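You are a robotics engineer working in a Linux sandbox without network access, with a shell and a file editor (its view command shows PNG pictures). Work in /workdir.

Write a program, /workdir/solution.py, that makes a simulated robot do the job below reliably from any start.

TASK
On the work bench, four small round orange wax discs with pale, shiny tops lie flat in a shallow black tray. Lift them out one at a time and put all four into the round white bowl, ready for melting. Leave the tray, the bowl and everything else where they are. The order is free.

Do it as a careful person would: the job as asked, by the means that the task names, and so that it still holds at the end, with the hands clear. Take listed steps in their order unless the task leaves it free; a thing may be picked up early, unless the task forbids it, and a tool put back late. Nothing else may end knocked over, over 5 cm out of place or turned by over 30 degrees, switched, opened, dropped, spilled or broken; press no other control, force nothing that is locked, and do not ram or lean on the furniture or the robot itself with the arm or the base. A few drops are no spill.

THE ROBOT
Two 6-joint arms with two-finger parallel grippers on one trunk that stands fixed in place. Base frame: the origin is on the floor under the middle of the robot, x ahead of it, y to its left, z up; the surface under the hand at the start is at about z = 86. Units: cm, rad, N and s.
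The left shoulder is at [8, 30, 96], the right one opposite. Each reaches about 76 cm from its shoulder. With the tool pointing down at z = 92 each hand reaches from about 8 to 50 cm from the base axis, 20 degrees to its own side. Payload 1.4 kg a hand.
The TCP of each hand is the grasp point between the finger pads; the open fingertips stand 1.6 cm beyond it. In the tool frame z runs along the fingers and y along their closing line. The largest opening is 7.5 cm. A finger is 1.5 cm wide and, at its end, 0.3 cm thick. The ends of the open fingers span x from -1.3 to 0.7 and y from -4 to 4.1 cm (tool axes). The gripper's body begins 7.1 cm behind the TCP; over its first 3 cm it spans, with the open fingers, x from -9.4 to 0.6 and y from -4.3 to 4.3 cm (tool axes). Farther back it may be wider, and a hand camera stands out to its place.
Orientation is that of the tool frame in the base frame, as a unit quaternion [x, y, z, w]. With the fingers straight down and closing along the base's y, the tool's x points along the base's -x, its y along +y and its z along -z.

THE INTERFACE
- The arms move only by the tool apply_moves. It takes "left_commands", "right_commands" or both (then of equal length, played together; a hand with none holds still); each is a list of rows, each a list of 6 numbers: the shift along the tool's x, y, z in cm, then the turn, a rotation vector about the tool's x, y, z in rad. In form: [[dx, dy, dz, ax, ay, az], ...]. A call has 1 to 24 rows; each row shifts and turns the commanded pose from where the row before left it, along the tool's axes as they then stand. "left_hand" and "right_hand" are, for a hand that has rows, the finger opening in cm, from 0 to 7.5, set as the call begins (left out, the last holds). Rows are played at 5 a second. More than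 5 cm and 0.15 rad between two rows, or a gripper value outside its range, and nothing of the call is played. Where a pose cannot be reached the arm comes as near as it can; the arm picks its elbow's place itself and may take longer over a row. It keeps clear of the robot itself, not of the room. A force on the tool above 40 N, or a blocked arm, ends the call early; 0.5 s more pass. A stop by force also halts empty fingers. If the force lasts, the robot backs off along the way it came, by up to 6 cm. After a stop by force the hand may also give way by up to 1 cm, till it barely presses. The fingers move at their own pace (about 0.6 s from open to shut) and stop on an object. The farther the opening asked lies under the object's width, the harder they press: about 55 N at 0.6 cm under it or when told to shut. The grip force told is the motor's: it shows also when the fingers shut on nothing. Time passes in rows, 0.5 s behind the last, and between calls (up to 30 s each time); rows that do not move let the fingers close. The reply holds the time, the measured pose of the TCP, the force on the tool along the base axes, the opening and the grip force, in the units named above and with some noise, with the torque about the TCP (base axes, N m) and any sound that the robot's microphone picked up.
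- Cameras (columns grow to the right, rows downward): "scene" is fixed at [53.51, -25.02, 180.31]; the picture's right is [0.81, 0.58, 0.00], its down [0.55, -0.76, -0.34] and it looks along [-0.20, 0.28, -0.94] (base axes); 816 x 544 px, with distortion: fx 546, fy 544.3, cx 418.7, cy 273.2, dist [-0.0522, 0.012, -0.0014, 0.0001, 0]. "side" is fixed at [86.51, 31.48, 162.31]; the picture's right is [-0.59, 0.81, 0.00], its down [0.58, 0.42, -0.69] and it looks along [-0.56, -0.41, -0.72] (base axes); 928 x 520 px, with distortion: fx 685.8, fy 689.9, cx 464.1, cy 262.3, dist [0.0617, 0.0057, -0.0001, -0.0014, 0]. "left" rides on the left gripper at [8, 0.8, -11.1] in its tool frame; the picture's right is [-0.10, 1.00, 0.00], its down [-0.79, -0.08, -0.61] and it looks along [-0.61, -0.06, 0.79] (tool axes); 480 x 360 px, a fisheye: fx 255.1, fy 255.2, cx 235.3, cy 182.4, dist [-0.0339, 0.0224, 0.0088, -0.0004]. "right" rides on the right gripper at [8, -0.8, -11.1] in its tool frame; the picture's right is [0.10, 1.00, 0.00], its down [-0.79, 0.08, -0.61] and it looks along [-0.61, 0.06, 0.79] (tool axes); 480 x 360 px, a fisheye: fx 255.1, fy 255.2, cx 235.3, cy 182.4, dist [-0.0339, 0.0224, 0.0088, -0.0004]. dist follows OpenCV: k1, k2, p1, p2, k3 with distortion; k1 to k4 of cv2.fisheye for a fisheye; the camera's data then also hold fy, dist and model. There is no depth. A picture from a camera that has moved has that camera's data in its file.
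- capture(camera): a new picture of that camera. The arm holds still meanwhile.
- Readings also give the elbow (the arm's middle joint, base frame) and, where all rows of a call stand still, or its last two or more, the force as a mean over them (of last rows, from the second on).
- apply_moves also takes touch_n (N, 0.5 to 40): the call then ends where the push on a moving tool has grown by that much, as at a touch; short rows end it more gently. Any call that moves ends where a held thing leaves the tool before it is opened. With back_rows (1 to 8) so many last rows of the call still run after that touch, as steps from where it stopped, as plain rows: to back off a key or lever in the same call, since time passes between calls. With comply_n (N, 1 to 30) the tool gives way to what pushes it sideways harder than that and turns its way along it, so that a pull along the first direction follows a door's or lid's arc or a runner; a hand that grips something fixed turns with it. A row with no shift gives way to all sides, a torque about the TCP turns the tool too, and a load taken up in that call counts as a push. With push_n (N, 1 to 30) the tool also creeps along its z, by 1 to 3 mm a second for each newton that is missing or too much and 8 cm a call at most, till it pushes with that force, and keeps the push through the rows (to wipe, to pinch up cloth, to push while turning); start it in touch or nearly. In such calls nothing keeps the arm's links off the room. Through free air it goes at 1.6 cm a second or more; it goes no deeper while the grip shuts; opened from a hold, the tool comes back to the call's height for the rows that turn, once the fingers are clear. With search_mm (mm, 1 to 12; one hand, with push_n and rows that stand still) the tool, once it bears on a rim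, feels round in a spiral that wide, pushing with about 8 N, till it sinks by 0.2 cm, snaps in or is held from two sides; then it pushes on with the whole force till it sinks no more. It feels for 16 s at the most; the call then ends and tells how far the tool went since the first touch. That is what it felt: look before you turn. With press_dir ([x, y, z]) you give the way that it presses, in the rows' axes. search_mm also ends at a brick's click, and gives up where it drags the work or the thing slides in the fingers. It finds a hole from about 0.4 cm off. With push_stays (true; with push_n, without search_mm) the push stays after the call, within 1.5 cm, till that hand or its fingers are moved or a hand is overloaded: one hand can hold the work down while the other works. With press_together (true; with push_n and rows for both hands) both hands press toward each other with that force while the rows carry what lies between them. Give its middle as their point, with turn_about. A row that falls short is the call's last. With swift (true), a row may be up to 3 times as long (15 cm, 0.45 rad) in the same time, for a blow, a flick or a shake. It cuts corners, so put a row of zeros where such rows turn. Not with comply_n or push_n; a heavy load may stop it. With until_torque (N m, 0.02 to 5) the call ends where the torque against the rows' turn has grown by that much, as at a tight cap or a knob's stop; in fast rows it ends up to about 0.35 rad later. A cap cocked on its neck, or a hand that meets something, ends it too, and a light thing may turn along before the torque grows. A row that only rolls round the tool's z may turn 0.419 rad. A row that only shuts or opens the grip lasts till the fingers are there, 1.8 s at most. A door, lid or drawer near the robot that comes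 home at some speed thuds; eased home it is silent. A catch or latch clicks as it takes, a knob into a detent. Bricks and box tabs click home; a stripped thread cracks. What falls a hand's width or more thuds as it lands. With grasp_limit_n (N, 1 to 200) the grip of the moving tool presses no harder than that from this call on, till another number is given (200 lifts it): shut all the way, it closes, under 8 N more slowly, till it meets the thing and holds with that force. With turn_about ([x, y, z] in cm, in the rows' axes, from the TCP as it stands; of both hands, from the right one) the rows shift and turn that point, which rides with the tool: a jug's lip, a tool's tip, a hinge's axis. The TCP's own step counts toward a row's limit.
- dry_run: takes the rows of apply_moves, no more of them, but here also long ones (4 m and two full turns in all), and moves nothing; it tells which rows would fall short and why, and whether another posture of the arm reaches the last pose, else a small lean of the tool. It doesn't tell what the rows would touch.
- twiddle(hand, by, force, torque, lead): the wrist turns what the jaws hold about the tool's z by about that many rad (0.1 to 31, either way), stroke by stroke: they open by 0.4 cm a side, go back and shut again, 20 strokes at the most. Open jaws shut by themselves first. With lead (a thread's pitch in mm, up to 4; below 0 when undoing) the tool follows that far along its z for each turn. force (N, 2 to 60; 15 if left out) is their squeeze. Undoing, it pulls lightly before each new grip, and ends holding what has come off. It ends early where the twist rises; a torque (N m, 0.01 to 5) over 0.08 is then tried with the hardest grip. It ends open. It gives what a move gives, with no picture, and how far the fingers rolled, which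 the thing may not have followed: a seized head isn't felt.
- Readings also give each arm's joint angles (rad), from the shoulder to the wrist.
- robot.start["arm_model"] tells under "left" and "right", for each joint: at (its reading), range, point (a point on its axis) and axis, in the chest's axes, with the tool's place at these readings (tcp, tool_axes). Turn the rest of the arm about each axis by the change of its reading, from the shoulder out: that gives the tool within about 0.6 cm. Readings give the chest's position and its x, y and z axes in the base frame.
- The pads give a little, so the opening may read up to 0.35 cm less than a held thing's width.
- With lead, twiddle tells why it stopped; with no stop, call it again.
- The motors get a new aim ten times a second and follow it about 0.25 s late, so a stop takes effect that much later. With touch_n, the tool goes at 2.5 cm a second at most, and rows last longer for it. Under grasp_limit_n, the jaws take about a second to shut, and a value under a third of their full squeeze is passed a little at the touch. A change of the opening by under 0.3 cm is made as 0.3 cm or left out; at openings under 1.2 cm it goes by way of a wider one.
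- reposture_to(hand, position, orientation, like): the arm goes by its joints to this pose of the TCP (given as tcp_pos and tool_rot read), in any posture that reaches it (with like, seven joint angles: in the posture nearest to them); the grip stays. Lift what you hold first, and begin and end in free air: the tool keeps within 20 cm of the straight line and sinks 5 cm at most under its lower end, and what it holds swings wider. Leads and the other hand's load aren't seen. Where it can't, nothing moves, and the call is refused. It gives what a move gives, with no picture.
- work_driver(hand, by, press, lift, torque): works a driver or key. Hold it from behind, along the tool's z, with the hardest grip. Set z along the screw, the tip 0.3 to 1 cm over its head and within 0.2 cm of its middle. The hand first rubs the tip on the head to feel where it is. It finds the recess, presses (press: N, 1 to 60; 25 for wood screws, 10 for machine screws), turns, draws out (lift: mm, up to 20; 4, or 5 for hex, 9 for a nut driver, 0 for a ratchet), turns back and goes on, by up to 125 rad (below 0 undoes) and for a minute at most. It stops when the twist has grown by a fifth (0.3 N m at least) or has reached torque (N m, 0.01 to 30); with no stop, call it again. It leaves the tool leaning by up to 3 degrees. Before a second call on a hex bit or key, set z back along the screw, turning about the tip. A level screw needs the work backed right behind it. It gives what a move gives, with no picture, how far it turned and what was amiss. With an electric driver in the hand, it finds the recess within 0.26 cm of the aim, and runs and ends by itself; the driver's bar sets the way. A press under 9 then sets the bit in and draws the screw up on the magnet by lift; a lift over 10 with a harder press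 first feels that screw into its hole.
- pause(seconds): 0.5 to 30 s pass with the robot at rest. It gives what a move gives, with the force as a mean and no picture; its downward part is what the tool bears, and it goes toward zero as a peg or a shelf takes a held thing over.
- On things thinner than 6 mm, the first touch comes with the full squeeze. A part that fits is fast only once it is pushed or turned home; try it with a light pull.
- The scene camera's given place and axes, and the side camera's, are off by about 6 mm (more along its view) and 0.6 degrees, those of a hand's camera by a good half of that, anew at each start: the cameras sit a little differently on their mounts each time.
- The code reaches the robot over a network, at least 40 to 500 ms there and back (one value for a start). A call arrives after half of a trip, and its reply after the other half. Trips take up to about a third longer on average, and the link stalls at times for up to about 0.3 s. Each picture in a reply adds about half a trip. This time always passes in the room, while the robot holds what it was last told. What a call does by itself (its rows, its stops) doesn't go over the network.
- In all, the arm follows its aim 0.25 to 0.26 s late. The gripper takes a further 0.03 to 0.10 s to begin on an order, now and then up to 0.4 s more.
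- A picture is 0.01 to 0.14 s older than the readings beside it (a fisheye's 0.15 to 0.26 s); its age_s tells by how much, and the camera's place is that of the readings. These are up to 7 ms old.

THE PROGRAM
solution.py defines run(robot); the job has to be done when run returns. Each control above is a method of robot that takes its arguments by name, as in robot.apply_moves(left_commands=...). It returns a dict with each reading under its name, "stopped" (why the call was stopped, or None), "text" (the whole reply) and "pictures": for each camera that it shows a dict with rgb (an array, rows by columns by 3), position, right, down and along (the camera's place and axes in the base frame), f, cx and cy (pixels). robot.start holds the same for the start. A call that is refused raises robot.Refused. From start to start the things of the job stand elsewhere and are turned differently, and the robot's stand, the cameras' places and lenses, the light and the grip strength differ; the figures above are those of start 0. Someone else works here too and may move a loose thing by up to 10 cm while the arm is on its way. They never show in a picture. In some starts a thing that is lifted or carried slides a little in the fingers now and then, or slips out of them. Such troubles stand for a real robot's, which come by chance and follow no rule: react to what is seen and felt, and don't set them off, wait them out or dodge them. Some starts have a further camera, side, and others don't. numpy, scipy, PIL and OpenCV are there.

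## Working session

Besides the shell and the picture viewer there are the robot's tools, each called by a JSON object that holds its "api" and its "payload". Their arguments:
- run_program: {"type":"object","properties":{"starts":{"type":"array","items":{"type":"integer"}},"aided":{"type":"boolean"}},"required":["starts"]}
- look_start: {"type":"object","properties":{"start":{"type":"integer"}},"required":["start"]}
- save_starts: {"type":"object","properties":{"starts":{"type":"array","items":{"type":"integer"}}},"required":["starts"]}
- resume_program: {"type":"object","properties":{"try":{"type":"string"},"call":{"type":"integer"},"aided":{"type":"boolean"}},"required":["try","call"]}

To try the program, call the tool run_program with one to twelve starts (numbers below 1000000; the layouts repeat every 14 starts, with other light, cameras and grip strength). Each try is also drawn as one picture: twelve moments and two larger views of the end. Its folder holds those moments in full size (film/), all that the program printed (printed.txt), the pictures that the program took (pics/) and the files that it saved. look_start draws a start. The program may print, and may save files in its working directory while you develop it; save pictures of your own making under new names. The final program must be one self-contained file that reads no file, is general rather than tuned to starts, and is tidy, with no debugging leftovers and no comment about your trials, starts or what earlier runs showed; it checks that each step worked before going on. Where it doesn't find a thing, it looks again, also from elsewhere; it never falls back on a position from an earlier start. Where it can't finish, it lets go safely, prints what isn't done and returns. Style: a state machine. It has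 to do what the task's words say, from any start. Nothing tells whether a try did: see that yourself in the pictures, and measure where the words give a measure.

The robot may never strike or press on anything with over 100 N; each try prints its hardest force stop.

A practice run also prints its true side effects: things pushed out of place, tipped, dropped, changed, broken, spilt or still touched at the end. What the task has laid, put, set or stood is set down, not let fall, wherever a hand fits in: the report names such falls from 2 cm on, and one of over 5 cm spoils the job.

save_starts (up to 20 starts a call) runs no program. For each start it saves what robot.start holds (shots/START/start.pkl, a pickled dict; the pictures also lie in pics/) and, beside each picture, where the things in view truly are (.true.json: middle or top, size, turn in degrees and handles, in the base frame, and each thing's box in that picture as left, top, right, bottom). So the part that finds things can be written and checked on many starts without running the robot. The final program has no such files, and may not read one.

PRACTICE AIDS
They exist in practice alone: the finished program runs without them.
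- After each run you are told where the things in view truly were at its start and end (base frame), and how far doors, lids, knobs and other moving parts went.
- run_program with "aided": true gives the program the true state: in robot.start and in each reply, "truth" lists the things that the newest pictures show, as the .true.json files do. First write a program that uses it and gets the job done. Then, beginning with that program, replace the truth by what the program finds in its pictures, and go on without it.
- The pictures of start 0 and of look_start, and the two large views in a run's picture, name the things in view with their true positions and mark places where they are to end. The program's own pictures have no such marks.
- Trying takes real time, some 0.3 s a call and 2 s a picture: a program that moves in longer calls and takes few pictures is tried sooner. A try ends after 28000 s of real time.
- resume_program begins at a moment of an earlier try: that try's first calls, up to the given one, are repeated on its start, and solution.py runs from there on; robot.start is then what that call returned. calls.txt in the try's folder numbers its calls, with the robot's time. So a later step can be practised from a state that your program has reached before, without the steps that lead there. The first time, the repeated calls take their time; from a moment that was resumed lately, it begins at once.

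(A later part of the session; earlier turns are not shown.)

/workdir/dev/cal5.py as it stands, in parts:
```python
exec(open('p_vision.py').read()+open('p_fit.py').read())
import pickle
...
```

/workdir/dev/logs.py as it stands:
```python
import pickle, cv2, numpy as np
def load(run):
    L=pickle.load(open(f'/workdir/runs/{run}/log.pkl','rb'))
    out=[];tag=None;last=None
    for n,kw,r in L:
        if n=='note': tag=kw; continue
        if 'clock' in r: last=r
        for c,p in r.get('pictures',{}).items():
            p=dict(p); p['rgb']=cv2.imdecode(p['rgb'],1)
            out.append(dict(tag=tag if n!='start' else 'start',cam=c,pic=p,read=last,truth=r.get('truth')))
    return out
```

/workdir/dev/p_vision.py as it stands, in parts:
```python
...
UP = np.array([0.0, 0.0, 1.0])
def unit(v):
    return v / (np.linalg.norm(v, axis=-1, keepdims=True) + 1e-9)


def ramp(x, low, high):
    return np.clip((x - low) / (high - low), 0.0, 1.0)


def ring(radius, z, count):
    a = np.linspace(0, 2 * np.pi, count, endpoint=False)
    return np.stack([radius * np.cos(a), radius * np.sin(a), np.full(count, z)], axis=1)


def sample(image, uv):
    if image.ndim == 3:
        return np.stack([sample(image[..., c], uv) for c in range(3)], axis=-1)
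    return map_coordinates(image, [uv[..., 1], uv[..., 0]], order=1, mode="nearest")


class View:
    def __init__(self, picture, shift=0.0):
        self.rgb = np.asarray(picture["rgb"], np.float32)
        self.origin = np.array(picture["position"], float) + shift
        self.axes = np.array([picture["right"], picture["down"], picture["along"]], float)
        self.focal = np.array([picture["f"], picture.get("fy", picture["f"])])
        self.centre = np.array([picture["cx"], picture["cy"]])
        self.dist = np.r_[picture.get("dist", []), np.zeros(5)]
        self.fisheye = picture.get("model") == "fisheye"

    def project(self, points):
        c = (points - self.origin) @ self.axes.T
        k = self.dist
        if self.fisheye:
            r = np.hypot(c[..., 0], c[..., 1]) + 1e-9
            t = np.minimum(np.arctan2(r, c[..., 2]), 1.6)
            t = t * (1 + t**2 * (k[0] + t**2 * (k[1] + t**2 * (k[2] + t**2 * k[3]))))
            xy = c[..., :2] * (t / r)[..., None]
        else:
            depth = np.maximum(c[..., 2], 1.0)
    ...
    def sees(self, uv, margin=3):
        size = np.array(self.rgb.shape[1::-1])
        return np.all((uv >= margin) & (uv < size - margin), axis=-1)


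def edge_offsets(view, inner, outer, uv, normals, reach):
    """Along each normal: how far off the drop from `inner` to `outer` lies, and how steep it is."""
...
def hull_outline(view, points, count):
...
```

```bash
cd /workdir/dev; cat > p_fit.py <<'E'


BENCH_Z = 86.0
TRAY_FLOOR = 0.4
TRAY_HALF = np.array([13.5, 8.5])
TRAY_HEIGHT = 2.0
BOWL_RADIUS = 7.5
BOWL_HEIGHT = 6.1
DISC_PROFILE = ((1.87, 0.0), (1.81, 0.34), (1.70, 0.68), (1.52, 1.01), (1.31, 1.35))
DISC_BODY = np.vstack([ring(r, z, 36) for r, z in DISC_PROFILE])
FINGER_EDGE = np.array([
    (-0.7, 0.09, 1.6), (-0.5, 0.06, 1.6), (-0.27, 0.04, 1.6), (-0.1, 0.03, 1.6), (0.1, 0.03, 1.6),
    (0.25, 0.03, 1.6), (0.4, 0.04, 1.6), (0.55, 0.1, 1.6), (0.6, 0.2, 1.6), (0.6, 0.3, 1.53),
    (0.6, 0.36, 1.27), (0.6, 0.41, 1.06), (0.6, 0.46, 0.85), (0.6, 0.52, 0.6), (0.6, 0.58, 0.33),
    (0.6, 0.63, 0.05), (0.6, 0.67, -0.25)])


def grid(centre, half, step, z):
    hx, hy = np.broadcast_to(half, 2)
    x, y = np.meshgrid(np.arange(-hx, hx + 1e-6, step), np.arange(-hy, hy + 1e-6, step), indexing="ij")
    return np.stack([centre[0] + x.ravel(), centre[1] + y.ravel(), np.full(x.size, z)], axis=1)


def gap(a, b):
    return np.linalg.norm(np.asarray(a)[..., :2] - np.asarray(b)[..., :2], axis=-1)


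def peaks(points, score, least, apart, most):
    score, found = score.copy(), []
    while len(found) < most and score.max() > least:
        k = score.argmax()
        found.append((points[k], score[k]))
        score[gap(points, points[k]) < apart] = -np.inf
    return found


def locate_fingers(view, tcp, rot, opening):
    points, normals = [], []
    for sign in (-1, 1):
        edge = tcp + ((FINGER_EDGE + [0, opening / 2, 0]) * [1, sign, 1]) @ rot.T
        uv = view.project(edge)
        across = unit(np.gradient(uv, axis=0)[:, ::-1] * [1, -1])
        points.append(edge)
        normals.append(across * np.sign(np.sum(across * (uv - uv.mean(axis=0)))))
    points, normals = np.vstack(points), np.vstack(normals)
    dark = -np.log(view.smooth.max(axis=2) + 20)
    shifts = np.mgrid[-1.4:1.41:0.1, -1.4:1.41:0.1, -1.6:1.61:0.4].reshape(3, -1).T @ view.axes
    uv = view.project(points - shifts[:, None])
    contrast = np.clip(sample(dark, uv - 1.5 * normals) - sample(dark, uv + 2 * normals), -0.2, 0.3)
    shift = shifts[contrast.mean(axis=1).argmax()]
    for reach in (3, 2, 1.5):
        uv = view.project(points - shift)
        offset, drop = edge_offsets(view, dark, dark, uv, normals, reach)
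        found, weight = uv + offset[:, None] * normals, ramp(drop, 0.06, 0.16)
        miss = lambda s: np.sum((view.project(points - s) - found) * normals, axis=1)
        shift = least_squares(lambda s: np.r_[weight * miss(s), s], shift, loss="soft_l1", f_scale=0.5).x
    return rot.T @ shift, np.mean(weight * (abs(miss(shift)) < 0.8))


def find_discs(view, places, apart=2.8, most=8):
    """Places among those given where an orange patch of a disc's size stands out, best first."""
    middle = places + 0.6 * UP
    sight = unit(middle - view.origin)
    across = unit(np.cross(sight, UP))
    rise = abs(sight[:, 2:])
    upright = np.cross(across, sight) * np.minimum(1.87, 1.6 * rise + 0.7 * np.sqrt(1 - rise**2))
    uv = view.project(middle)
    axes = np.stack([view.project(middle + 1.87 * across) - uv, view.project(middle + upright) - uv], axis=1)
    inside = uv[:, None] + np.vstack([ring(0.78, 0, 14), ring(0.4, 0, 6)])[:, :2] @ axes
    around = uv[:, None] + ring(1.3, 0, 16)[:, :2] @ axes
    orange = sample(view.orange, inside)
    glare = sample(view.glare, inside) * (1 - ramp(sample(view.glare, around).mean(axis=1), 0.1, 0.4))[:, None]
    wax = np.percentile(orange, 70, axis=1)[:, None]
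    filled = np.maximum(np.minimum(orange, wax), glare * wax).mean(axis=1)
    outside = np.sort(sample(view.orange, around), axis=1)
    score = filled - outside[:, 4:13].mean(axis=1) * 0.8 - outside[:, 13:].mean(axis=1) * 0.2
    score *= view.sees(inside, 0).all(axis=1) & (wax[:, 0] > view.wood + 0.25)
    return peaks(places, score, 0.2, apart, most)


def fit_disc(view, base, lie, freedom=0.08):
    """Fit the disc's outline. Gives the middle of its wide face, its axis and the share of outline found."""
    pose = lambda x, points: Rotation.from_rotvec(x[3:]).apply(points) + x[:3]
    body = lie.apply(DISC_BODY)
    x = np.r_[base, 0, 0, 0]
    px = view.focal[0] / np.linalg.norm(base - view.origin)
    inner = np.maximum(view.orange, view.glare)
    for reach in np.maximum(px * np.array([0.45, 0.3, 0.15, 0.1]), 1.5):
        points, normals = hull_outline(view, pose(x, body), 56)
        uv = view.project(points)
        points = Rotation.from_rotvec(-x[3:]).apply(points - x[:3])
        offset, drop = edge_offsets(view, inner, view.orange, uv, normals, reach)
        found, weight = uv + offset[:, None] * normals, ramp(drop, 0.08, 0.25)
        miss = lambda x: np.sum((view.project(pose(x, points)) - found) * normals, axis=1)
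        cost = lambda x: np.r_[weight * soften(miss(x), reach / 3), (x[:3] - base) / 1.5, x[3:] / freedom]
        x = least_squares(cost, x).x
    return x[:3], Rotation.from_rotvec(x[3:]).apply(lie.apply(UP)), np.mean(weight * (abs(miss(x)) < 1.0))


def soften(miss, scale):
    return np.sign(miss) * scale * np.sqrt(np.log1p((miss / scale) ** 2))
E
python3 - <<'E'
s=open('p_vision.py').read()
s=s.replace('''"fisheye"

''','''"fisheye"
        self.smooth = cv2.GaussianBlur(self.rgb, (0, 0), 0.7)
        red, green, blue = np.moveaxis(np.log(self.smooth + 10), 2, 0)
        warmth = red - blue
        self.wood = np.median(warmth[warmth > np.percentile(warmth, 70)])
        hue = (red - green) / np.maximum(warmth, 0.3)
        self.warmth, self.hue = warmth, hue
        self.orange = np.clip(warmth, 0, 1.6)
        self.glare = ramp(self.smooth.min(axis=2), 150, 200)

''',1)
open('p_vision.py','w').write(s)
E
cat > t_scene.py <<'E'
exec(open('p_vision.py').read()+open('p_fit.py').read())
import pickle, json, time
np.set_printoptions(precision=2,suppress=True,linewidth=200)
G=grid([52,0],[22,48],0.5,86.4)
for i in range(40):
  s=pickle.load(open(f'../shots/{i}/start.pkl','rb')); out=''
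  for cam in ('scene','side'):
    if cam not in s['pictures']: continue
    v=View(s['pictures'][cam]); T=json.load(open(f'../shots/{i}/pics/000_{cam}.true.json'))['things']
    D=np.array([o['centre'] for o in T if o['name']=='wax disc']).reshape(-1,3)
    tr=[];fa=[]
    for p,sc in find_discs(v,G,most=7):
        b,ax,q=fit_disc(v,p,Rotation.identity())
        uv=v.project(ring(1.4,.6,12)+p); h=np.median(sample(v.hue,uv))
        (tr if len(D) and gap(D,p).min()<3.5 else fa).append((sc,q,h))
    tr=np.array(tr).reshape(-1,3)
    out+=f" | {cam} w{v.wood:.2f} {len(tr)}/{len(D)} "+(f"{tr.min(0)}" if len(tr) else '')+' F '+' '.join(f"({a:.2f},{b:.2f},{c:.2f})" for a,b,c in fa if b>.55)
  print(i,out)
E
time python3 t_scene.py
```

```text
0  | scene w0.54 4/4 [1.13 0.86 0.3 ] F  | side w0.45 4/4 [1.1  1.   0.27] F 
1  | scene w0.51 4/4 [1.09 0.95 0.24] F  | side w0.48 4/4 [0.83 0.96 0.3 ] F 
2  | scene w0.61 4/4 [1.11 1.   0.28] F  | side w0.49 4/4 [1.1  0.98 0.25] F 
3  | scene w0.56 4/4 [1.18 0.98 0.26] F  | side w0.37 4/4 [0.99 0.98 0.27] F 
4  | scene w0.54 4/4 [1.14 1.   0.26] F  | side w0.52 4/4 [1.17 1.   0.27] F 
5  | scene w0.50 4/4 [1.13 0.95 0.24] F  | side w0.40 4/4 [0.91 0.89 0.29] F 
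6  | scene w0.63 4/4 [1.14 1.   0.27] F  | side w0.59 4/4 [1.19 0.93 0.28] F 
7  | scene w0.58 4/4 [1.08 0.95 0.27] F  | side w0.52 4/4 [0.8  0.96 0.3 ] F 
8  | scene w0.45 4/4 [0.86 0.95 0.25] F  | side w0.41 4/4 [0.96 0.84 0.22] F 
9  | scene w0.51 4/4 [1.04 0.96 0.25] F  | side w0.46 4/4 [1.03 0.98 0.27] F 
10  | scene w0.52 4/4 [1.16 1.   0.26] F  | side w0.50 4/4 [1.2  0.98 0.27] F 
11  | scene w0.70 4/4 [1.16 0.96 0.28] F  | side w0.59 4/4 [0.78 1.   0.34] F 
12  | scene w0.52 4/4 [1.27 0.77 0.27] F  | side w0.50 4/4 [1.1  0.98 0.26] F (0.39,0.57,0.18)
13  | scene w0.34 4/4 [1.08 0.98 0.22] F  | side w0.53 4/4 [0.8  0.98 0.27] F 
14  | scene w0.59 4/4 [0.98 0.93 0.27] F  | side w0.50 4/4 [1.16 0.96 0.24] F 
15  | scene w0.58 4/4 [0.77 0.89 0.18] F  | side w0.64 4/4 [0.88 0.9  0.23] F 
16  | scene w0.45 4/4 [0.7  0.91 0.27] F (0.24,0.59,0.18) | side w0.37 4/4 [1.25 0.98 0.25] F 
17  | scene w0.43 4/4 [0.81 0.93 0.24] F  | side w0.49 4/4 [1.13 0.93 0.23] F 
18  | scene w0.49 4/4 [1.1  0.95 0.23] F  | side w0.44 4/4 [0.87 0.96 0.24] F 
19  | scene w0.60 4/4 [1.19 0.96 0.28] F  | side w0.60 4/4 [1.06 0.93 0.31] F 
20  | scene w0.21 4/4 [0.96 0.95 0.14] F  | side w0.49 4/4 [0.97 0.73 0.26] F 
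21  | scene w0.65 4/4 [1.31 1.   0.24] F  | side w0.65 4/4 [1.14 1.   0.24] F 
22  | scene w0.60 4/4 [1.18 1.   0.27] F  | side w0.56 4/4 [0.74 0.85 0.3 ] F 
23  | scene w0.52 4/4 [0.77 0.88 0.23] F  | side w0.41 4/4 [0.73 1.   0.19] F 
24  | scene w0.60 4/4 [1.09 1.   0.29] F  | side w0.47 4/4 [0.68 0.95 0.29] F 
25  | scene w0.50 4/4 [1.12 1.   0.26] F  | side w0.48 4/4 [0.87 0.93 0.3 ] F 
26  | scene w0.43 4/4 [1.08 0.95 0.23] F  | side w0.48 4/4 [1.14 0.93 0.25] F 
27  | scene w0.60 4/4 [1.26 0.98 0.25] F  | side w0.61 2/4 [0.91 0.95 0.29] F 
28  | scene w0.55 4/4 [1.2  0.93 0.26] F  | side w0.56 4/4 [1.16 0.96 0.27] F 
29  | scene w0.52 4/4 [1.28 0.95 0.26] F  | side w0.41 4/4 [1.09 0.96 0.28] F 
30  | scene w0.49 4/4 [0.95 0.95 0.26] F  | side w0.42 4/4 [1.03 0.96 0.28] F 
31  | scene w0.46 4/4 [1.15 1.   0.23] F  | side w0.46 4/4 [1.1  1.   0.25] F 
32  | scene w0.60 4/4 [1.13 0.93 0.27] F  | side w0.52 4/4 [1.03 0.96 0.27] F 
33  | scene w0.49 4/4 [1.17 0.93 0.26] F  | side w0.50 4/4 [1.17 0.96 0.24] F 
34  | scene w0.54 4/4 [1.14 1.   0.23] F  | side w0.50 4/4 [0.84 0.97 0.28] F 
35  | scene w0.64 4/4 [1.24 1.   0.28] F  | side w0.43 4/4 [1.   1.   0.28] F (0.35,0.56,0.18)
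36  | scene w0.52 4/4 [1.25 1.   0.24] F  | side w0.53 4/4 [0.93 0.93 0.27] F 
37  | scene w0.53 4/4 [0.75 0.89 0.27] F  | side w0.44 4/4 [1.23 0.96 0.28] F 
38  | scene w0.67 4/4 [1.26 0.96 0.25] F  | side w0.59 4/4 [0.94 1.   0.26] F 
39  | scene w0.52 4/4 [1.19 0.98 0.28] F  | side w0.32 4/4 [1.02 0.98 0.29] F 
real	0m31.718s
user	0m30.364s
sys	0m0.374s
```

```bash
cd /workdir/dev; cat > t_grasp.py <<'E'
exec(open('p_vision.py').read()+open('p_fit.py').read())
from logs import load
import pickle
np.set_printoptions(precision=2,suppress=True,linewidth=200)
def pose(r,c): return np.array(r[c+'_tcp_pos']),Rotation.from_quat(r[c+'_tool_rot']).as_matrix()
for run in ('004_start0','004_start12','004_start15'):
    P=load(run); S={}
    for p in P:
        c=p['cam']
        if c in ('left','right') and p['tag']=='start':
            S[c],q=locate_fingers(View(p['pic']),*pose(p['read'],c),7.5); print(run,c,S[c],q)
    L=pickle.load(open(f'../runs/{run}/log.pkl','rb'))
    closes=[(L[k][2],L[k+1][2]) for k in range(len(L)) if L[k][0]=='apply_moves' and 'grasp_limit_n' in L[k][1]]
    for (i,p),(cl,li) in zip([(i,p) for i,p in enumerate(P) if p['tag']=='down'],closes):
        c=p['cam']; out=[]
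        for pp in (P[i-2],P[i-1],p):
            tcp,R=pose(pp['read'],c); v=View(pp['pic'],R@S[c])
            d=min([np.array(o['centre']) for o in p['truth'] if o['name']=='wax disc'],key=lambda d:np.linalg.norm(d-tcp))
            f=find_discs(v,grid(d,5,.25,d[2]-.8))
            if not f: out.append((d,UP,0,0)); continue
            b,sc=min(f,key=lambda a:gap(a[0],d)); out.append((*fit_disc(v,b,Rotation.identity()),sc))
        b,up,q,sc=out[-1]; fw=unit(np.cross(R[:,1],up))
        t2,R2=pose(cl,c); cor=np.array([t2+R2@[.6,s*2,1.6] for s in(-1,1)]); rel=b-cor.mean(0)
        print(' ',i,c[0],'tilt %2.0f'%np.degrees(np.arccos(-R[2,2])),'q',np.array([o[2] for o in out]),'sc %.1f'%min(o[3] for o in out),'d',out[0][0]-b,out[1][0]-b,'h',(cor-b)@up,'ahead %.2f left %.2f'%(rel@fw,rel@R[:,1]),'w',cl[c+'_gripper_width'],'SLIP' if li['stopped'] else li[c+'_gripper_width'])
E
time python3 t_grasp.py
```

```text
004_start0 right [ 0.31 -0.2  -0.25] 1.0
004_start0 left [-0.45  0.74  0.42] 1.0
  7 r tilt 13 q [0.91 1.   0.93] sc 1.1 d [ 0.17 -0.27 -0.07] [ 0.09 -0.13 -0.01] h [-0.23 -0.15] ahead 0.33 left 0.44 w 3.67 3.68
  14 l tilt 33 q [1.   0.95 0.57] sc 0.7 d [-0.93  1.59  1.26] [-1.04  1.79  1.07] h [0.86 1.13] ahead 2.73 left -1.45 w 1.09 0.0
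  19 r tilt 13 q [0.98 0.93 0.98] sc 1.1 d [ 0.05 -0.31 -0.06] [ 0.03 -0.2   0.01] h [-0.23 -0.15] ahead 0.22 left 0.50 w 3.67 3.67
  26 l tilt 33 q [0.52 0.38 0.38] sc 0.7 d [-0.7   0.87  1.13] [-0.6   0.82  0.82] h [0.16 0.13] ahead 2.27 left -1.22 w 0.1 0.1
  31 r tilt 27 q [0.9  0.89 0.88] sc 0.9 d [ 0.14 -0.25 -0.01] [-0.02 -0.13 -0.02] h [0.28 0.4 ] ahead -0.14 left 0.25 w 3.45 SLIP
  36 r tilt 26 q [0.96 0.88 0.87] sc 0.9 d [ 0.14 -0.22 -0.02] [ 0.06 -0.03 -0.04] h [0.1  0.21] ahead 0.05 left 0.26 w 3.34 SLIP
  41 r tilt 16 q [0.91 0.85 0.84] sc 0.8 d [ 0.25 -0.2  -0.06] [ 0.11 -0.13 -0.  ] h [-0.24 -0.19] ahead 0.17 left 0.47 w 3.67 3.67
  48 l tilt 33 q [1.   0.95 0.86] sc 0.7 d [ 0.14 -0.29  0.22] [-0.02 -0.14  0.03] h [-0.02 -0.01] ahead 0.50 left -0.80 w 0.0 0.0
  53 r tilt 17 q [0.85 0.87 0.86] sc 0.8 d [ 0.26 -0.23 -0.2 ] [ 0.08 -0.26 -0.11] h [-0.23 -0.14] ahead 0.60 left 0.59 w 3.67 3.67
  60 r tilt 17 q [1.   1.   0.96] sc 1.1 d [ 0.23 -0.23 -0.13] [ 0.12 -0.22 -0.07] h [-0.22 -0.14] ahead 0.49 left 0.38 w 3.65 3.65
  67 r tilt 17 q [1.   1.   0.96] sc 1.1 d [ 0.25 -0.19 -0.18] [ 0.08 -0.12 -0.08] h [-0.25 -0.13] ahead 0.50 left 0.38 w 3.65 3.65
  74 r tilt 30 q [1.   0.98 0.98] sc 1.0 d [ 0.24 -0.18 -0.1 ] [ 0.06 -0.12 -0.07] h [-0.23 -0.13] ahead 0.22 left 0.47 w 3.64 3.64
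  81 l tilt 24 q [0 0 0] sc 0.0 d [0. 0. 0.] [0. 0. 0.] h [-0.09 -0.12] ahead 0.05 left 0.27 w 3.65 SLIP
  86 l tilt 23 q [0 0 0] sc 0.0 d [0. 0. 0.] [0. 0. 0.] h [-0.21 -0.25] ahead -0.02 left 0.31 w 3.67 3.67
  97 r tilt 29 q [1.   1.   0.99] sc 1.0 d [ 0.1  -0.2  -0.14] [-0.02 -0.05 -0.05] h [-0.21 -0.15] ahead 0.18 left 0.32 w 3.63 SLIP
  102 r tilt 30 q [1.   1.   0.96] sc 1.0 d [ 0.18 -0.24 -0.11] [-0.02 -0.12 -0.04] h [-0.18 -0.05] ahead 0.01 left 0.33 w 3.59 SLIP
004_start12 right [ 0.18 -0.19  0.05] 1.0
004_start12 left [0.19 0.25 0.08] 1.0
  7 r tilt 38 q [0.98 0.95 0.79] sc 0.8 d [-0.28 -0.07 -0.02] [-0.25 -0.19  0.03] h [-0.14 -0.25] ahead 0.09 left -0.41 w 3.66 3.66
  14 l tilt 23 q [0.84 0.92 0.96] sc 0.4 d [0.28 0.05 0.12] [-0.08  0.05  0.15] h [-0.05 -0.1 ] ahead 1.15 left -1.26 w 3.39 SLIP
  19 l tilt 25 q [0.87 0.95 0.89] sc 0.5 d [ 0.38 -0.07  0.06] [ 0.01 -0.13 -0.  ] h [-0.03 -0.09] ahead 0.88 left -0.91 w 3.42 SLIP
  24 l tilt 29 q [0.88 0.89 0.9 ] sc 0.5 d [ 0.38 -0.11  0.14] [ 0.03 -0.07  0.07] h [-0.15 -0.22] ahead 0.21 left -0.72 w 3.66 3.66
  35 r tilt 39 q [1.   0.85 0.7 ] sc 0.8 d [0.36 0.2  0.16] [0.51 0.11 0.15] h [0.26 0.11] ahead -0.66 left -0.37 w 3.66 3.66
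  42 l tilt 23 q [0.88 0.93 0.93] sc 0.4 d [0.34 0.3  0.18] [0.06 0.12 0.06] h [0.2  0.17] ahead 0.91 left -1.28 w 2.91 SLIP
  47 l tilt 27 q [0.88 0.91 0.9 ] sc 0.5 d [ 0.37 -0.15  0.07] [-0.02 -0.17  0.07] h [-0.01 -0.12] ahead 0.84 left -0.79 w 3.45 SLIP
  52 l tilt 29 q [0.68 0.93 0.87] sc 0.5 d [ 0.69 -0.38 -0.49] [ 0.04 -0.24 -0.2 ] h [-0.09 -0.2 ] ahead 0.34 left -0.60 w 3.69 3.69
  63 r tilt 39 q [1.   0.98 0.66] sc 1.0 d [0.26 0.08 0.19] [0.35 0.   0.16] h [0.09 0.16] ahead -0.52 left -0.47 w 3.66 3.66
  70 l tilt 23 q [0.88 0.96 0.94] sc 0.5 d [0.39 0.01 0.18] [ 0.12 -0.02  0.04] h [0.24 0.22] ahead 0.69 left -1.08 w 3.06 3.06
  81 r tilt 40 q [0.98 0.95 0.66] sc 1.0 d [0.34 0.12 0.03] [0.36 0.09 0.16] h [0.09 0.04] ahead -0.41 left -0.56 w 3.63 3.63
  88 l tilt 24 q [0.87 0.91 0.89] sc 0.5 d [0.44 0.2  0.15] [0.1  0.16 0.09] h [0.38 0.33] ahead 0.70 left -1.24 w 2.88 SLIP
  93 l tilt 27 q [0.7  0.93 0.9 ] sc 0.5 d [ 0.77 -0.09 -0.43] [-0.02  0.08  0.13] h [-0.09 -0.11] ahead 0.98 left -1.18 w 3.36 SLIP
  98 l tilt 30 q [0.98 0.89 0.8 ] sc 0.4 d [ 0.26 -0.04  0.22] [ 0.   -0.01  0.07] h [0.15 0.2 ] ahead 0.71 left -0.93 w 3.09 SLIP
  103 r tilt 50 q [0.93 0.76 0.77] sc 0.6 d [-0.7  -0.54  0.24] [-0.9  -0.41  0.  ] h [0.25 0.44] ahead 1.07 left -0.96 w 3.57 3.57
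  110 l tilt 24 q [0.85 0.93 0.96] sc 0.5 d [0.56 0.14 0.11] [ 0.21 -0.    0.01] h [0.15 0.16] ahead 0.74 left -1.08 w 3.03 SLIP
004_start15 right [-0.01  0.02 -0.04] 1.0
004_start15 left [ 1.21  0.25 -0.73] 1.0
  7 r tilt 13 q [0.93 0.95 0.92] sc 1.0 d [0.07 0.6  0.08] [0.03 0.22 0.05] h [-0.07 -0.29] ahead 0.31 left 0.43 w 3.62 3.59
  14 l tilt 29 q [1.   0.98 0.96] sc 0.9 d [-0.17 -0.25  0.05] [-0.04  0.01  0.02] h [0.06 0.27] ahead 0.29 left -0.32 w 3.48 3.48
  25 r tilt 14 q [0.95 0.95 0.59] sc 1.0 d [-0.34  0.35  1.06] [-0.39 -0.19  0.99] h [0.99 0.51] ahead 0.78 left 0.26 w 3.65 3.65
  32 l tilt 30 q [1.   1.   0.93] sc 0.9 d [-0.1  -0.23 -0.03] [ 0.04  0.06 -0.02] h [-0.12  0.03] ahead 0.43 left -0.45 w 3.56 3.43
  45 r tilt 15 q [0.93 0.95 0.91] sc 0.9 d [0.07 0.65 0.14] [0.04 0.18 0.02] h [ 0.08 -0.19] ahead 0.18 left 0.35 w 3.59 SLIP
  50 r tilt 14 q [0.93 0.61 0.66] sc 0.9 d [-0.61  0.08  1.3 ] [-0.48 -0.24  0.77] h [1.29 0.76] ahead 1.51 left 0.69 w 3.56 3.56
  57 l tilt 30 q [1.   0.96 0.95] sc 0.8 d [-0.21 -0.12  0.05] [-0.03  0.25  0.04] h [-0.17 -0.  ] ahead 0.56 left -0.58 w 1.57 0.0
  62 r tilt 18 q [0.97 0.88 0.95] sc 0.9 d [-0.1   0.44  0.27] [0.06 0.04 0.11] h [ 0.08 -0.18] ahead 0.45 left 0.44 w 3.56 3.56
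  69 l tilt 33 q [1.   0.98 0.85] sc 0.7 d [-0.38 -0.18  0.01] [-0.15  0.29  0.06] h [0.2  0.39] ahead 0.22 left -0.44 w 2.94 SLIP
  74 r tilt 19 q [0.95 0.92 0.93] sc 0.9 d [-0.14  0.32  0.32] [ 0.06 -0.05  0.2 ] h [ 0.11 -0.18] ahead 0.45 left 0.48 w 3.56 3.56
  81 r tilt 18 q [0.92 0.92 0.91] sc 0.9 d [-0.12  0.45  0.21] [-0.06  0.01  0.11] h [ 0.09 -0.22] ahead 0.41 left 0.71 w 3.56 3.56
  88 r tilt 18 q [0.91 0.89 0.91] sc 0.9 d [-0.06  0.41  0.22] [0.07 0.04 0.12] h [ 0.11 -0.21] ahead 0.51 left 0.69 w 3.56 3.56
  95 r tilt 20 q [0.94 0.93 0.91] sc 0.9 d [-0.1   0.44  0.18] [0.07 0.02 0.12] h [ 0.1  -0.23] ahead 0.41 left 0.81 w 3.56 3.56
  102 r tilt 20 q [0.91 0.93 0.88] sc 0.9 d [-0.05  0.32  0.2 ] [ 0.05 -0.08  0.1 ] h [ 0.1 -0.2] ahead 0.43 left 0.80 w 3.56 3.56
  109 r tilt 19 q [0.91 0.94 0.91] sc 1.0 d [-0.11  0.43  0.19] [-0.03  0.05  0.09] h [ 0.11 -0.19] ahead 0.57 left 0.82 w 3.54 3.54
real	0m10.198s
user	0m8.770s
sys	0m0.377s
```

```bash
cd /workdir/dev; python3 - <<'E'
s=open('p_vision.py').read()
s=s.replace('''    def __init__(self, picture, shift=0.0):''','''    def __init__(self, picture):''').replace('''float) + shift''','float)')
s=s.replace('''        self.glare = ramp''','''        self.white = np.minimum(blue, green) - np.clip(warmth, 0, 1)
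        self.glare = ramp''')
open('p_vision.py','w').write(s)
E
cat >> p_fit.py <<'E'


def find_bowl(view, places):
    """The middle of the white bowl's rim, searched among the places given, or None."""
    circle = ring(1.0, 0, 32)
    inside, around = (view.project(places[:, None] + r * circle) for r in (BOWL_RADIUS - 0.9, BOWL_RADIUS + 0.9))
    white = sample(view.white, inside)
    contrast = np.clip(white - sample(view.white, around), -0.2, 0.5) * view.sees(around)
    score = np.mean(contrast * ramp(white, view.whitest - 1.0, view.whitest - 0.5), axis=1)
    fits = [fit_bowl(view, place) for place, _ in peaks(places, score, 0.08, 4.0, 3)]
    return max(fits, key=lambda fit: fit[1], default=(None, 0.0))


def fit_bowl(view, rim):
    pose = lambda x: Rotation.from_rotvec([x[3], x[4], 0]).apply(ring(BOWL_RADIUS - 0.04, 0, 72)) + x[:3]
    x = np.r_[rim, 0, 0]
    px = view.focal[0] / np.linalg.norm(rim - view.origin)
    height_freedom = 1.5 if view.fisheye else 0.1
    for reach in np.maximum(px * np.array([0.9, 0.6, 0.3, 0.15, 0.1]), 1.5):
        uv = view.project(pose(x))
        normals = unit((np.roll(uv, 1, axis=0) - np.roll(uv, -1, axis=0))[:, ::-1] * [1, -1])
        normals *= np.sign(np.sum(normals * (uv - uv.mean(axis=0))))
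        offset, drop = edge_offsets(view, view.white, view.white, uv, normals, reach)
        found, weight = uv + offset[:, None] * normals, ramp(drop, 0.08, 0.25)
        miss = lambda x: np.sum((view.project(pose(x)) - found) * normals, axis=1)
        prior = np.array([3.0, 3.0, height_freedom, height_freedom / 30, height_freedom / 30])
        x = least_squares(lambda x: np.r_[weight * soften(miss(x), reach / 3), (x - np.r_[rim, 0, 0]) / prior], x).x
    return x[:3], np.mean(weight * (abs(miss(x)) < max(1.2, 0.1 * px))), np.degrees(x[3:])


def find_tray(view, places):
    """The black tray's middle and heading, searched among the places given, with how well its rim shows."""
    a, b = np.linspace(-0.88, 0.88, 14), np.linspace(-0.82, 0.82, 9)
    outward = np.array([(0, s) for s in (-1, 1) for _ in a] + [(s, 0) for s in (-1, 1) for _ in b])
    rim = np.array([(t, s) for s in (-1, 1) for t in a] + [(s, t) for s in (-1, 1) for t in b]) * TRAY_HALF
    light = np.log(view.smooth[..., 0] + 20)

    def best(places, headings, width):
        results = []
        for heading in headings:
            turn = Rotation.from_euler("z", heading).as_matrix()[:, :2].T
            dark, bright = (sample(light, view.project(places[:, None] + (rim + w * outward) @ turn))
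                            for w in (-0.4 * width, width))
            score = np.clip(bright - dark, -0.2, 0.7).mean(axis=1)
            results.append((places[score.argmax()], heading, score.max()))
        return max(results, key=lambda result: result[2])

    middle, heading, _ = best(places, np.radians(np.arange(0, 180, 6)), 1.4)
    return best(grid(middle, 1.5, 0.25, middle[2]), heading + np.radians(np.arange(-6, 6.1, 1.5)), 0.7)
E
python3 - <<'E'
s=open('p_vision.py').read()
s=s.replace('''        self.glare = ramp''','''        self.whitest = np.percentile(self.white, 99)
        self.glare = ramp''')
open('p_vision.py','w').write(s)
E
cat > t_scene2.py <<'E'
exec(open('p_vision.py').read()+open('p_fit.py').read())
import pickle, json, time
np.set_printoptions(precision=2,suppress=True,linewidth=200)
G=grid([52,0],[22,48],0.5,86.4)
for i in range(40):
  s=pickle.load(open(f'../shots/{i}/start.pkl','rb')); out=''
  for cam in ('scene','side'):
    v=View(s['pictures'][cam]); T=json.load(open(f'../shots/{i}/pics/000_scene.true.json'))['things']
    g=lambda n:np.array([o['centre'] for o in T if o['name']==n])
    t0=time.time()
    D=np.array([p for p,sc in find_discs(v,G,most=4)]); t1=time.time()
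    off=(D.mean(0)-g('wax disc').mean(0))[:2]
    b=find_bowl(v,grid([52,0],[22,48],0.8,92.1)); t2=time.time()
    m,h,sc=find_tray(v,grid(D.mean(0),13,1.0,87.7)); t3=time.time()
    out+=f" | {off} B {(b[0]-g('washing bowl')[0])[:2]-off if b[0] is not None else None} {b[1]:.2f} T {(m-g('makeup tray')[0])[:2]-off} {np.degrees(h):.0f} {sc:.2f}"
  print(i,out)
print(t1-t0,t2-t1,t3-t2)
E
time python3 t_scene2.py
```

```text
0  | [-1.   0.2] B [-0.41 -0.24] 1.00 T [0. 0.] 90 0.57 | [ 0.5  -1.05] B [0.06 0.17] 1.00 T [0.5 0.5] 90 0.66
1  | [ 0.   -0.02] B [ 0.33 -0.24] 0.99 T [ 0.25 -0.25] 88 0.53 | [ 0.   -0.52] B [ 0.13 -0.34] 0.96 T [ 0.5 -0. ] 90 0.52
2  | [ 0.  -1.8] B [-0.28  0.22] 0.96 T [-0.25  0.25] 90 0.50 | [0.38 0.45] B [ 0.11 -0.19] 0.93 T [0.   0.25] 90 0.61
3  | [-0.3  0.5] B [-0.13 -0.25] 0.93 T [-0.25  0.  ] 90 0.68 | [0.2 0. ] B [0.11 0.28] 0.73 T [0.25 0.  ] 90 0.58
4  | [-0.5  0.5] B [-0.31 -0.06] 1.00 T [-0.25  0.  ] 90 0.55 | [0.  0.5] B [0.09 0.11] 0.90 T [0.25 0.5 ] 90 0.67
5  | [1.3  1.75] B [-0.28 -0.15] 1.00 T [-0.25  0.  ] 90 0.64 | [ 0.3  -0.12] B [-0.11 -0.27] 1.00 T [ 0.25 -0.5 ] 90 0.50
6  | [-0.88  0.  ] B [0.24 0.11] 1.00 T [0.25 0.25] 88 0.61 | [0.   0.38] B [-0.22 -0.21] 1.00 T [ 0.5  -0.25] 90 0.43
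7  | [-1.   0.4] B [0.37 0.05] 0.99 T [0.   0.25] 90 0.58 | [-0.5   0.27] B [-0.09 -0.25] 0.88 T [0.5 0. ] 90 0.56
8  | [0.5 0.8] B [-0.05  0.27] 0.62 T [-0.25  0.25] 90 0.52 | [-0.38  0.05] B [ 0.14 -0.03] 0.99 T [ 0.   -0.25] 90 0.58
9  | [-0.5 -0.3] B [ 0.21 -0.04] 1.00 T [0. 0.] 90 0.60 | [0.  0.7] B [-0.05 -0.11] 0.60 T [-0.5   0.25] 90 0.64
10  | [-1.  -1.5] B [0.32 0.01] 0.74 T [0. 0.] 88 0.64 | [0. 0.] B [-0.16 -0.06] 0.74 T [0.25 0.  ] 90 0.64
11  | [1.  0.9] B [-0.41 -0.23] 0.86 T [0. 0.] 90 0.66 | [1.   0.52] B [-0.33 -0.28] 0.83 T [0.5  0.75] 90 0.58
12  | [-0.5  0.2] B [ 0.36 -0.07] 0.99 T [0. 0.] 90 0.55 | [-0.5   0.82] B [-0.19  0.33] 0.94 T [-0.25 -0.5 ] 90 0.48
13  | [-1.   0.5] B [-0.28 -0.11] 0.96 T [0.   0.25] 90 0.61 | [0.12 0.62] B [ 0.05 -0.25] 0.99 T [0.25 0.25] 90 0.68
14  | [-0.5 -0.8] B [-0.07 -0.12] 0.96 T [-0.25  0.  ] 90 0.59 | [ 0.  -0.3] B [-0.01  0.  ] 1.00 T [0.25 0.  ] 90 0.58
15  | [0.  2.1] B [ 0.23 -0.52] 0.97 T [-0.25 -0.25] 90 0.51 | [1.  0.1] B [-0.1  -0.34] 1.00 T [ 0. -0.] 90 0.67
16  | [ 0.  -0.3] B [ 0.33 -0.24] 0.95 T [ 0.   -0.25] 90 0.56 | [ 0.5 -0.8] B [-0.1  -0.03] 0.94 T [0.25 0.  ] 90 0.70
17  | [-0.3  0. ] B [ 0.39 -0.09] 0.85 T [ 0.   -0.25] 90 0.65 | [0.2 0. ] B [ 0.04 -0.09] 0.97 T [0.25 0.  ] 90 0.61
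18  | [0.  0.5] B [ 0.21 -0.31] 1.00 T [-0.25  0.  ] 90 0.56 | [-0.25  0.  ] B [0.01 0.02] 0.93 T [ 0.25 -0.5 ] 90 0.57
19  | [0.3 0. ] B [ 0.35 -0.03] 1.00 T [0. 0.] 88 0.57 | [ 0.05 -0.5 ] B [-0.    0.09] 1.00 T [0.25 0.  ] 90 0.53
20  | [-0.5  0.5] B [-0.06 -0.33] 1.00 T [0.75 0.25] 90 0.57 | [0. 0.] B [-0.1 -0.5] 1.00 T [ 0.5  -0.75] 90 0.45
21  | [0.  1.4] B [ 0.22 -0.42] 1.00 T [-0.25  0.  ] 90 0.63 | [-0.12  0.4 ] B [-0.21 -0.03] 0.97 T [ 0.   -0.25] 90 0.63
22  | [0.75 0.3 ] B [0.41 0.15] 0.63 T [-0.25  0.  ] 90 0.58 | [ 0.5  -0.45] B [-0.19 -0.08] 1.00 T [0.25 0.25] 90 0.57
23  | [-0.5  0.2] B [0.04 0.19] 1.00 T [-0.5  -0.25] 90 0.62 | [ 0.5 -0.3] B [-0.3  -0.07] 0.96 T [0.25 0.25] 90 0.69
24  | [-0.38  1.  ] B [-0.29 -0.55] 0.73 T [ 0.   -0.25] 90 0.59 | [0. 0.] B [ 0.19 -0.13] 0.68 T [0.25 0.25] 90 0.63
25  | [-0.12  0.9 ] B [ 0.11 -0.15] 0.90 T [0.   0.25] 90 0.64 | [ 0.25 -0.35] B [-0.22  0.16] 1.00 T [ 0.25 -0.25] 90 0.65
26  | [1.  0.7] B [-0.21 -0.3 ] 0.95 T [0. 0.] 90 0.55 | [-0.5 -0.3] B [-0.17  0.07] 1.00 T [0.   0.25] 90 0.60
27  | [ 1.  -1.5] B [-0.07  0.1 ] 0.96 T [0. 0.] 90 0.68 | [9.   3.12] B [-9.24 -3.07] 0.97 T [-8.75 -3.  ] 90 0.55
28  | [-1.   -0.55] B [ 0.24 -0.62] 0.64 T [-0.25 -0.25] 90 0.49 | [0.  0.2] B [-0.25  0.23] 0.99 T [ 0.   -0.25] 90 0.47
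29  | [-0.5  0.1] B [ 0.09 -0.34] 1.00 T [ 0. -0.] 92 0.53 | [ 0.5  -0.15] B [-0.03 -0.05] 0.99 T [0.25 0.25] 90 0.59
30  | [-2.   0.2] B [ 0.3  -0.39] 0.93 T [ 0.   -0.25] 90 0.57 | [0.5 0.2] B [-0.27 -0.03] 0.87 T [0.25 0.25] 90 0.65
31  | [-0.3 -0.5] B [0.31 0.3 ] 0.83 T [-0.25  0.  ] 90 0.63 | [-0.3  0.5] B [-0.14 -0.16] 1.00 T [0.25 0.  ] 90 0.68
32  | [ 0.   -0.12] B [ 0.04 -0.39] 1.00 T [-0.25  0.  ] 90 0.55 | [-1.  1.] B [-0.13  0.4 ] 0.67 T [ 0.25 -0.25] 90 0.40
33  | [-0.2  -0.25] B [-0.18 -0.43] 0.99 T [ 0.75 -0.5 ] 90 0.59 | [-0.2 -0.5] B [ 0.22 -0.03] 0.82 T [0.   0.25] 90 0.64
34  | [ 0.  -1.5] B [-0.3   0.15] 1.00 T [0. 0.] 90 0.58 | [-0.25 -0.5 ] B [-0.    0.01] 0.99 T [0.25 0.25] 90 0.59
35  | [-0.5 -1.1] B [-0.24 -0.11] 1.00 T [0. 0.] 90 0.62 | [-1.   0.4] B [ 0.29 -0.28] 0.67 T [0.  0.5] 90 0.66
36  | [0.  1.3] B [-0.21  0.07] 0.97 T [0.   0.25] 90 0.58 | [ 0.5 -0.7] B [-0.21 -0.12] 1.00 T [ 0.   -0.25] 90 0.69
37  | [0.  0.7] B [ 0.44 -0.37] 1.00 T [ 0.   -0.25] 90 0.66 | [-0.5  0.2] B [-0.08 -0.04] 0.97 T [0.25 0.  ] 90 0.67
38  | [-0.5 -1. ] B [-0.4   0.04] 0.70 T [0. 0.] 90 0.62 | [-0.5 -0.5] B [0.02 0.5 ] 0.56 T [0.  0.5] 90 0.54
39  | [ 0.5 -0.1] B [-0.57 -0.25] 0.99 T [0.25 0.  ] 90 0.62 | [1.  0.4] B [-0.11 -0.25] 0.86 T [0.75 0.  ] 90 0.53
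0.08952856063842773 0.48751282691955566 0.26125407218933105
real	0m53.673s
user	0m49.794s
sys	0m0.744s
```

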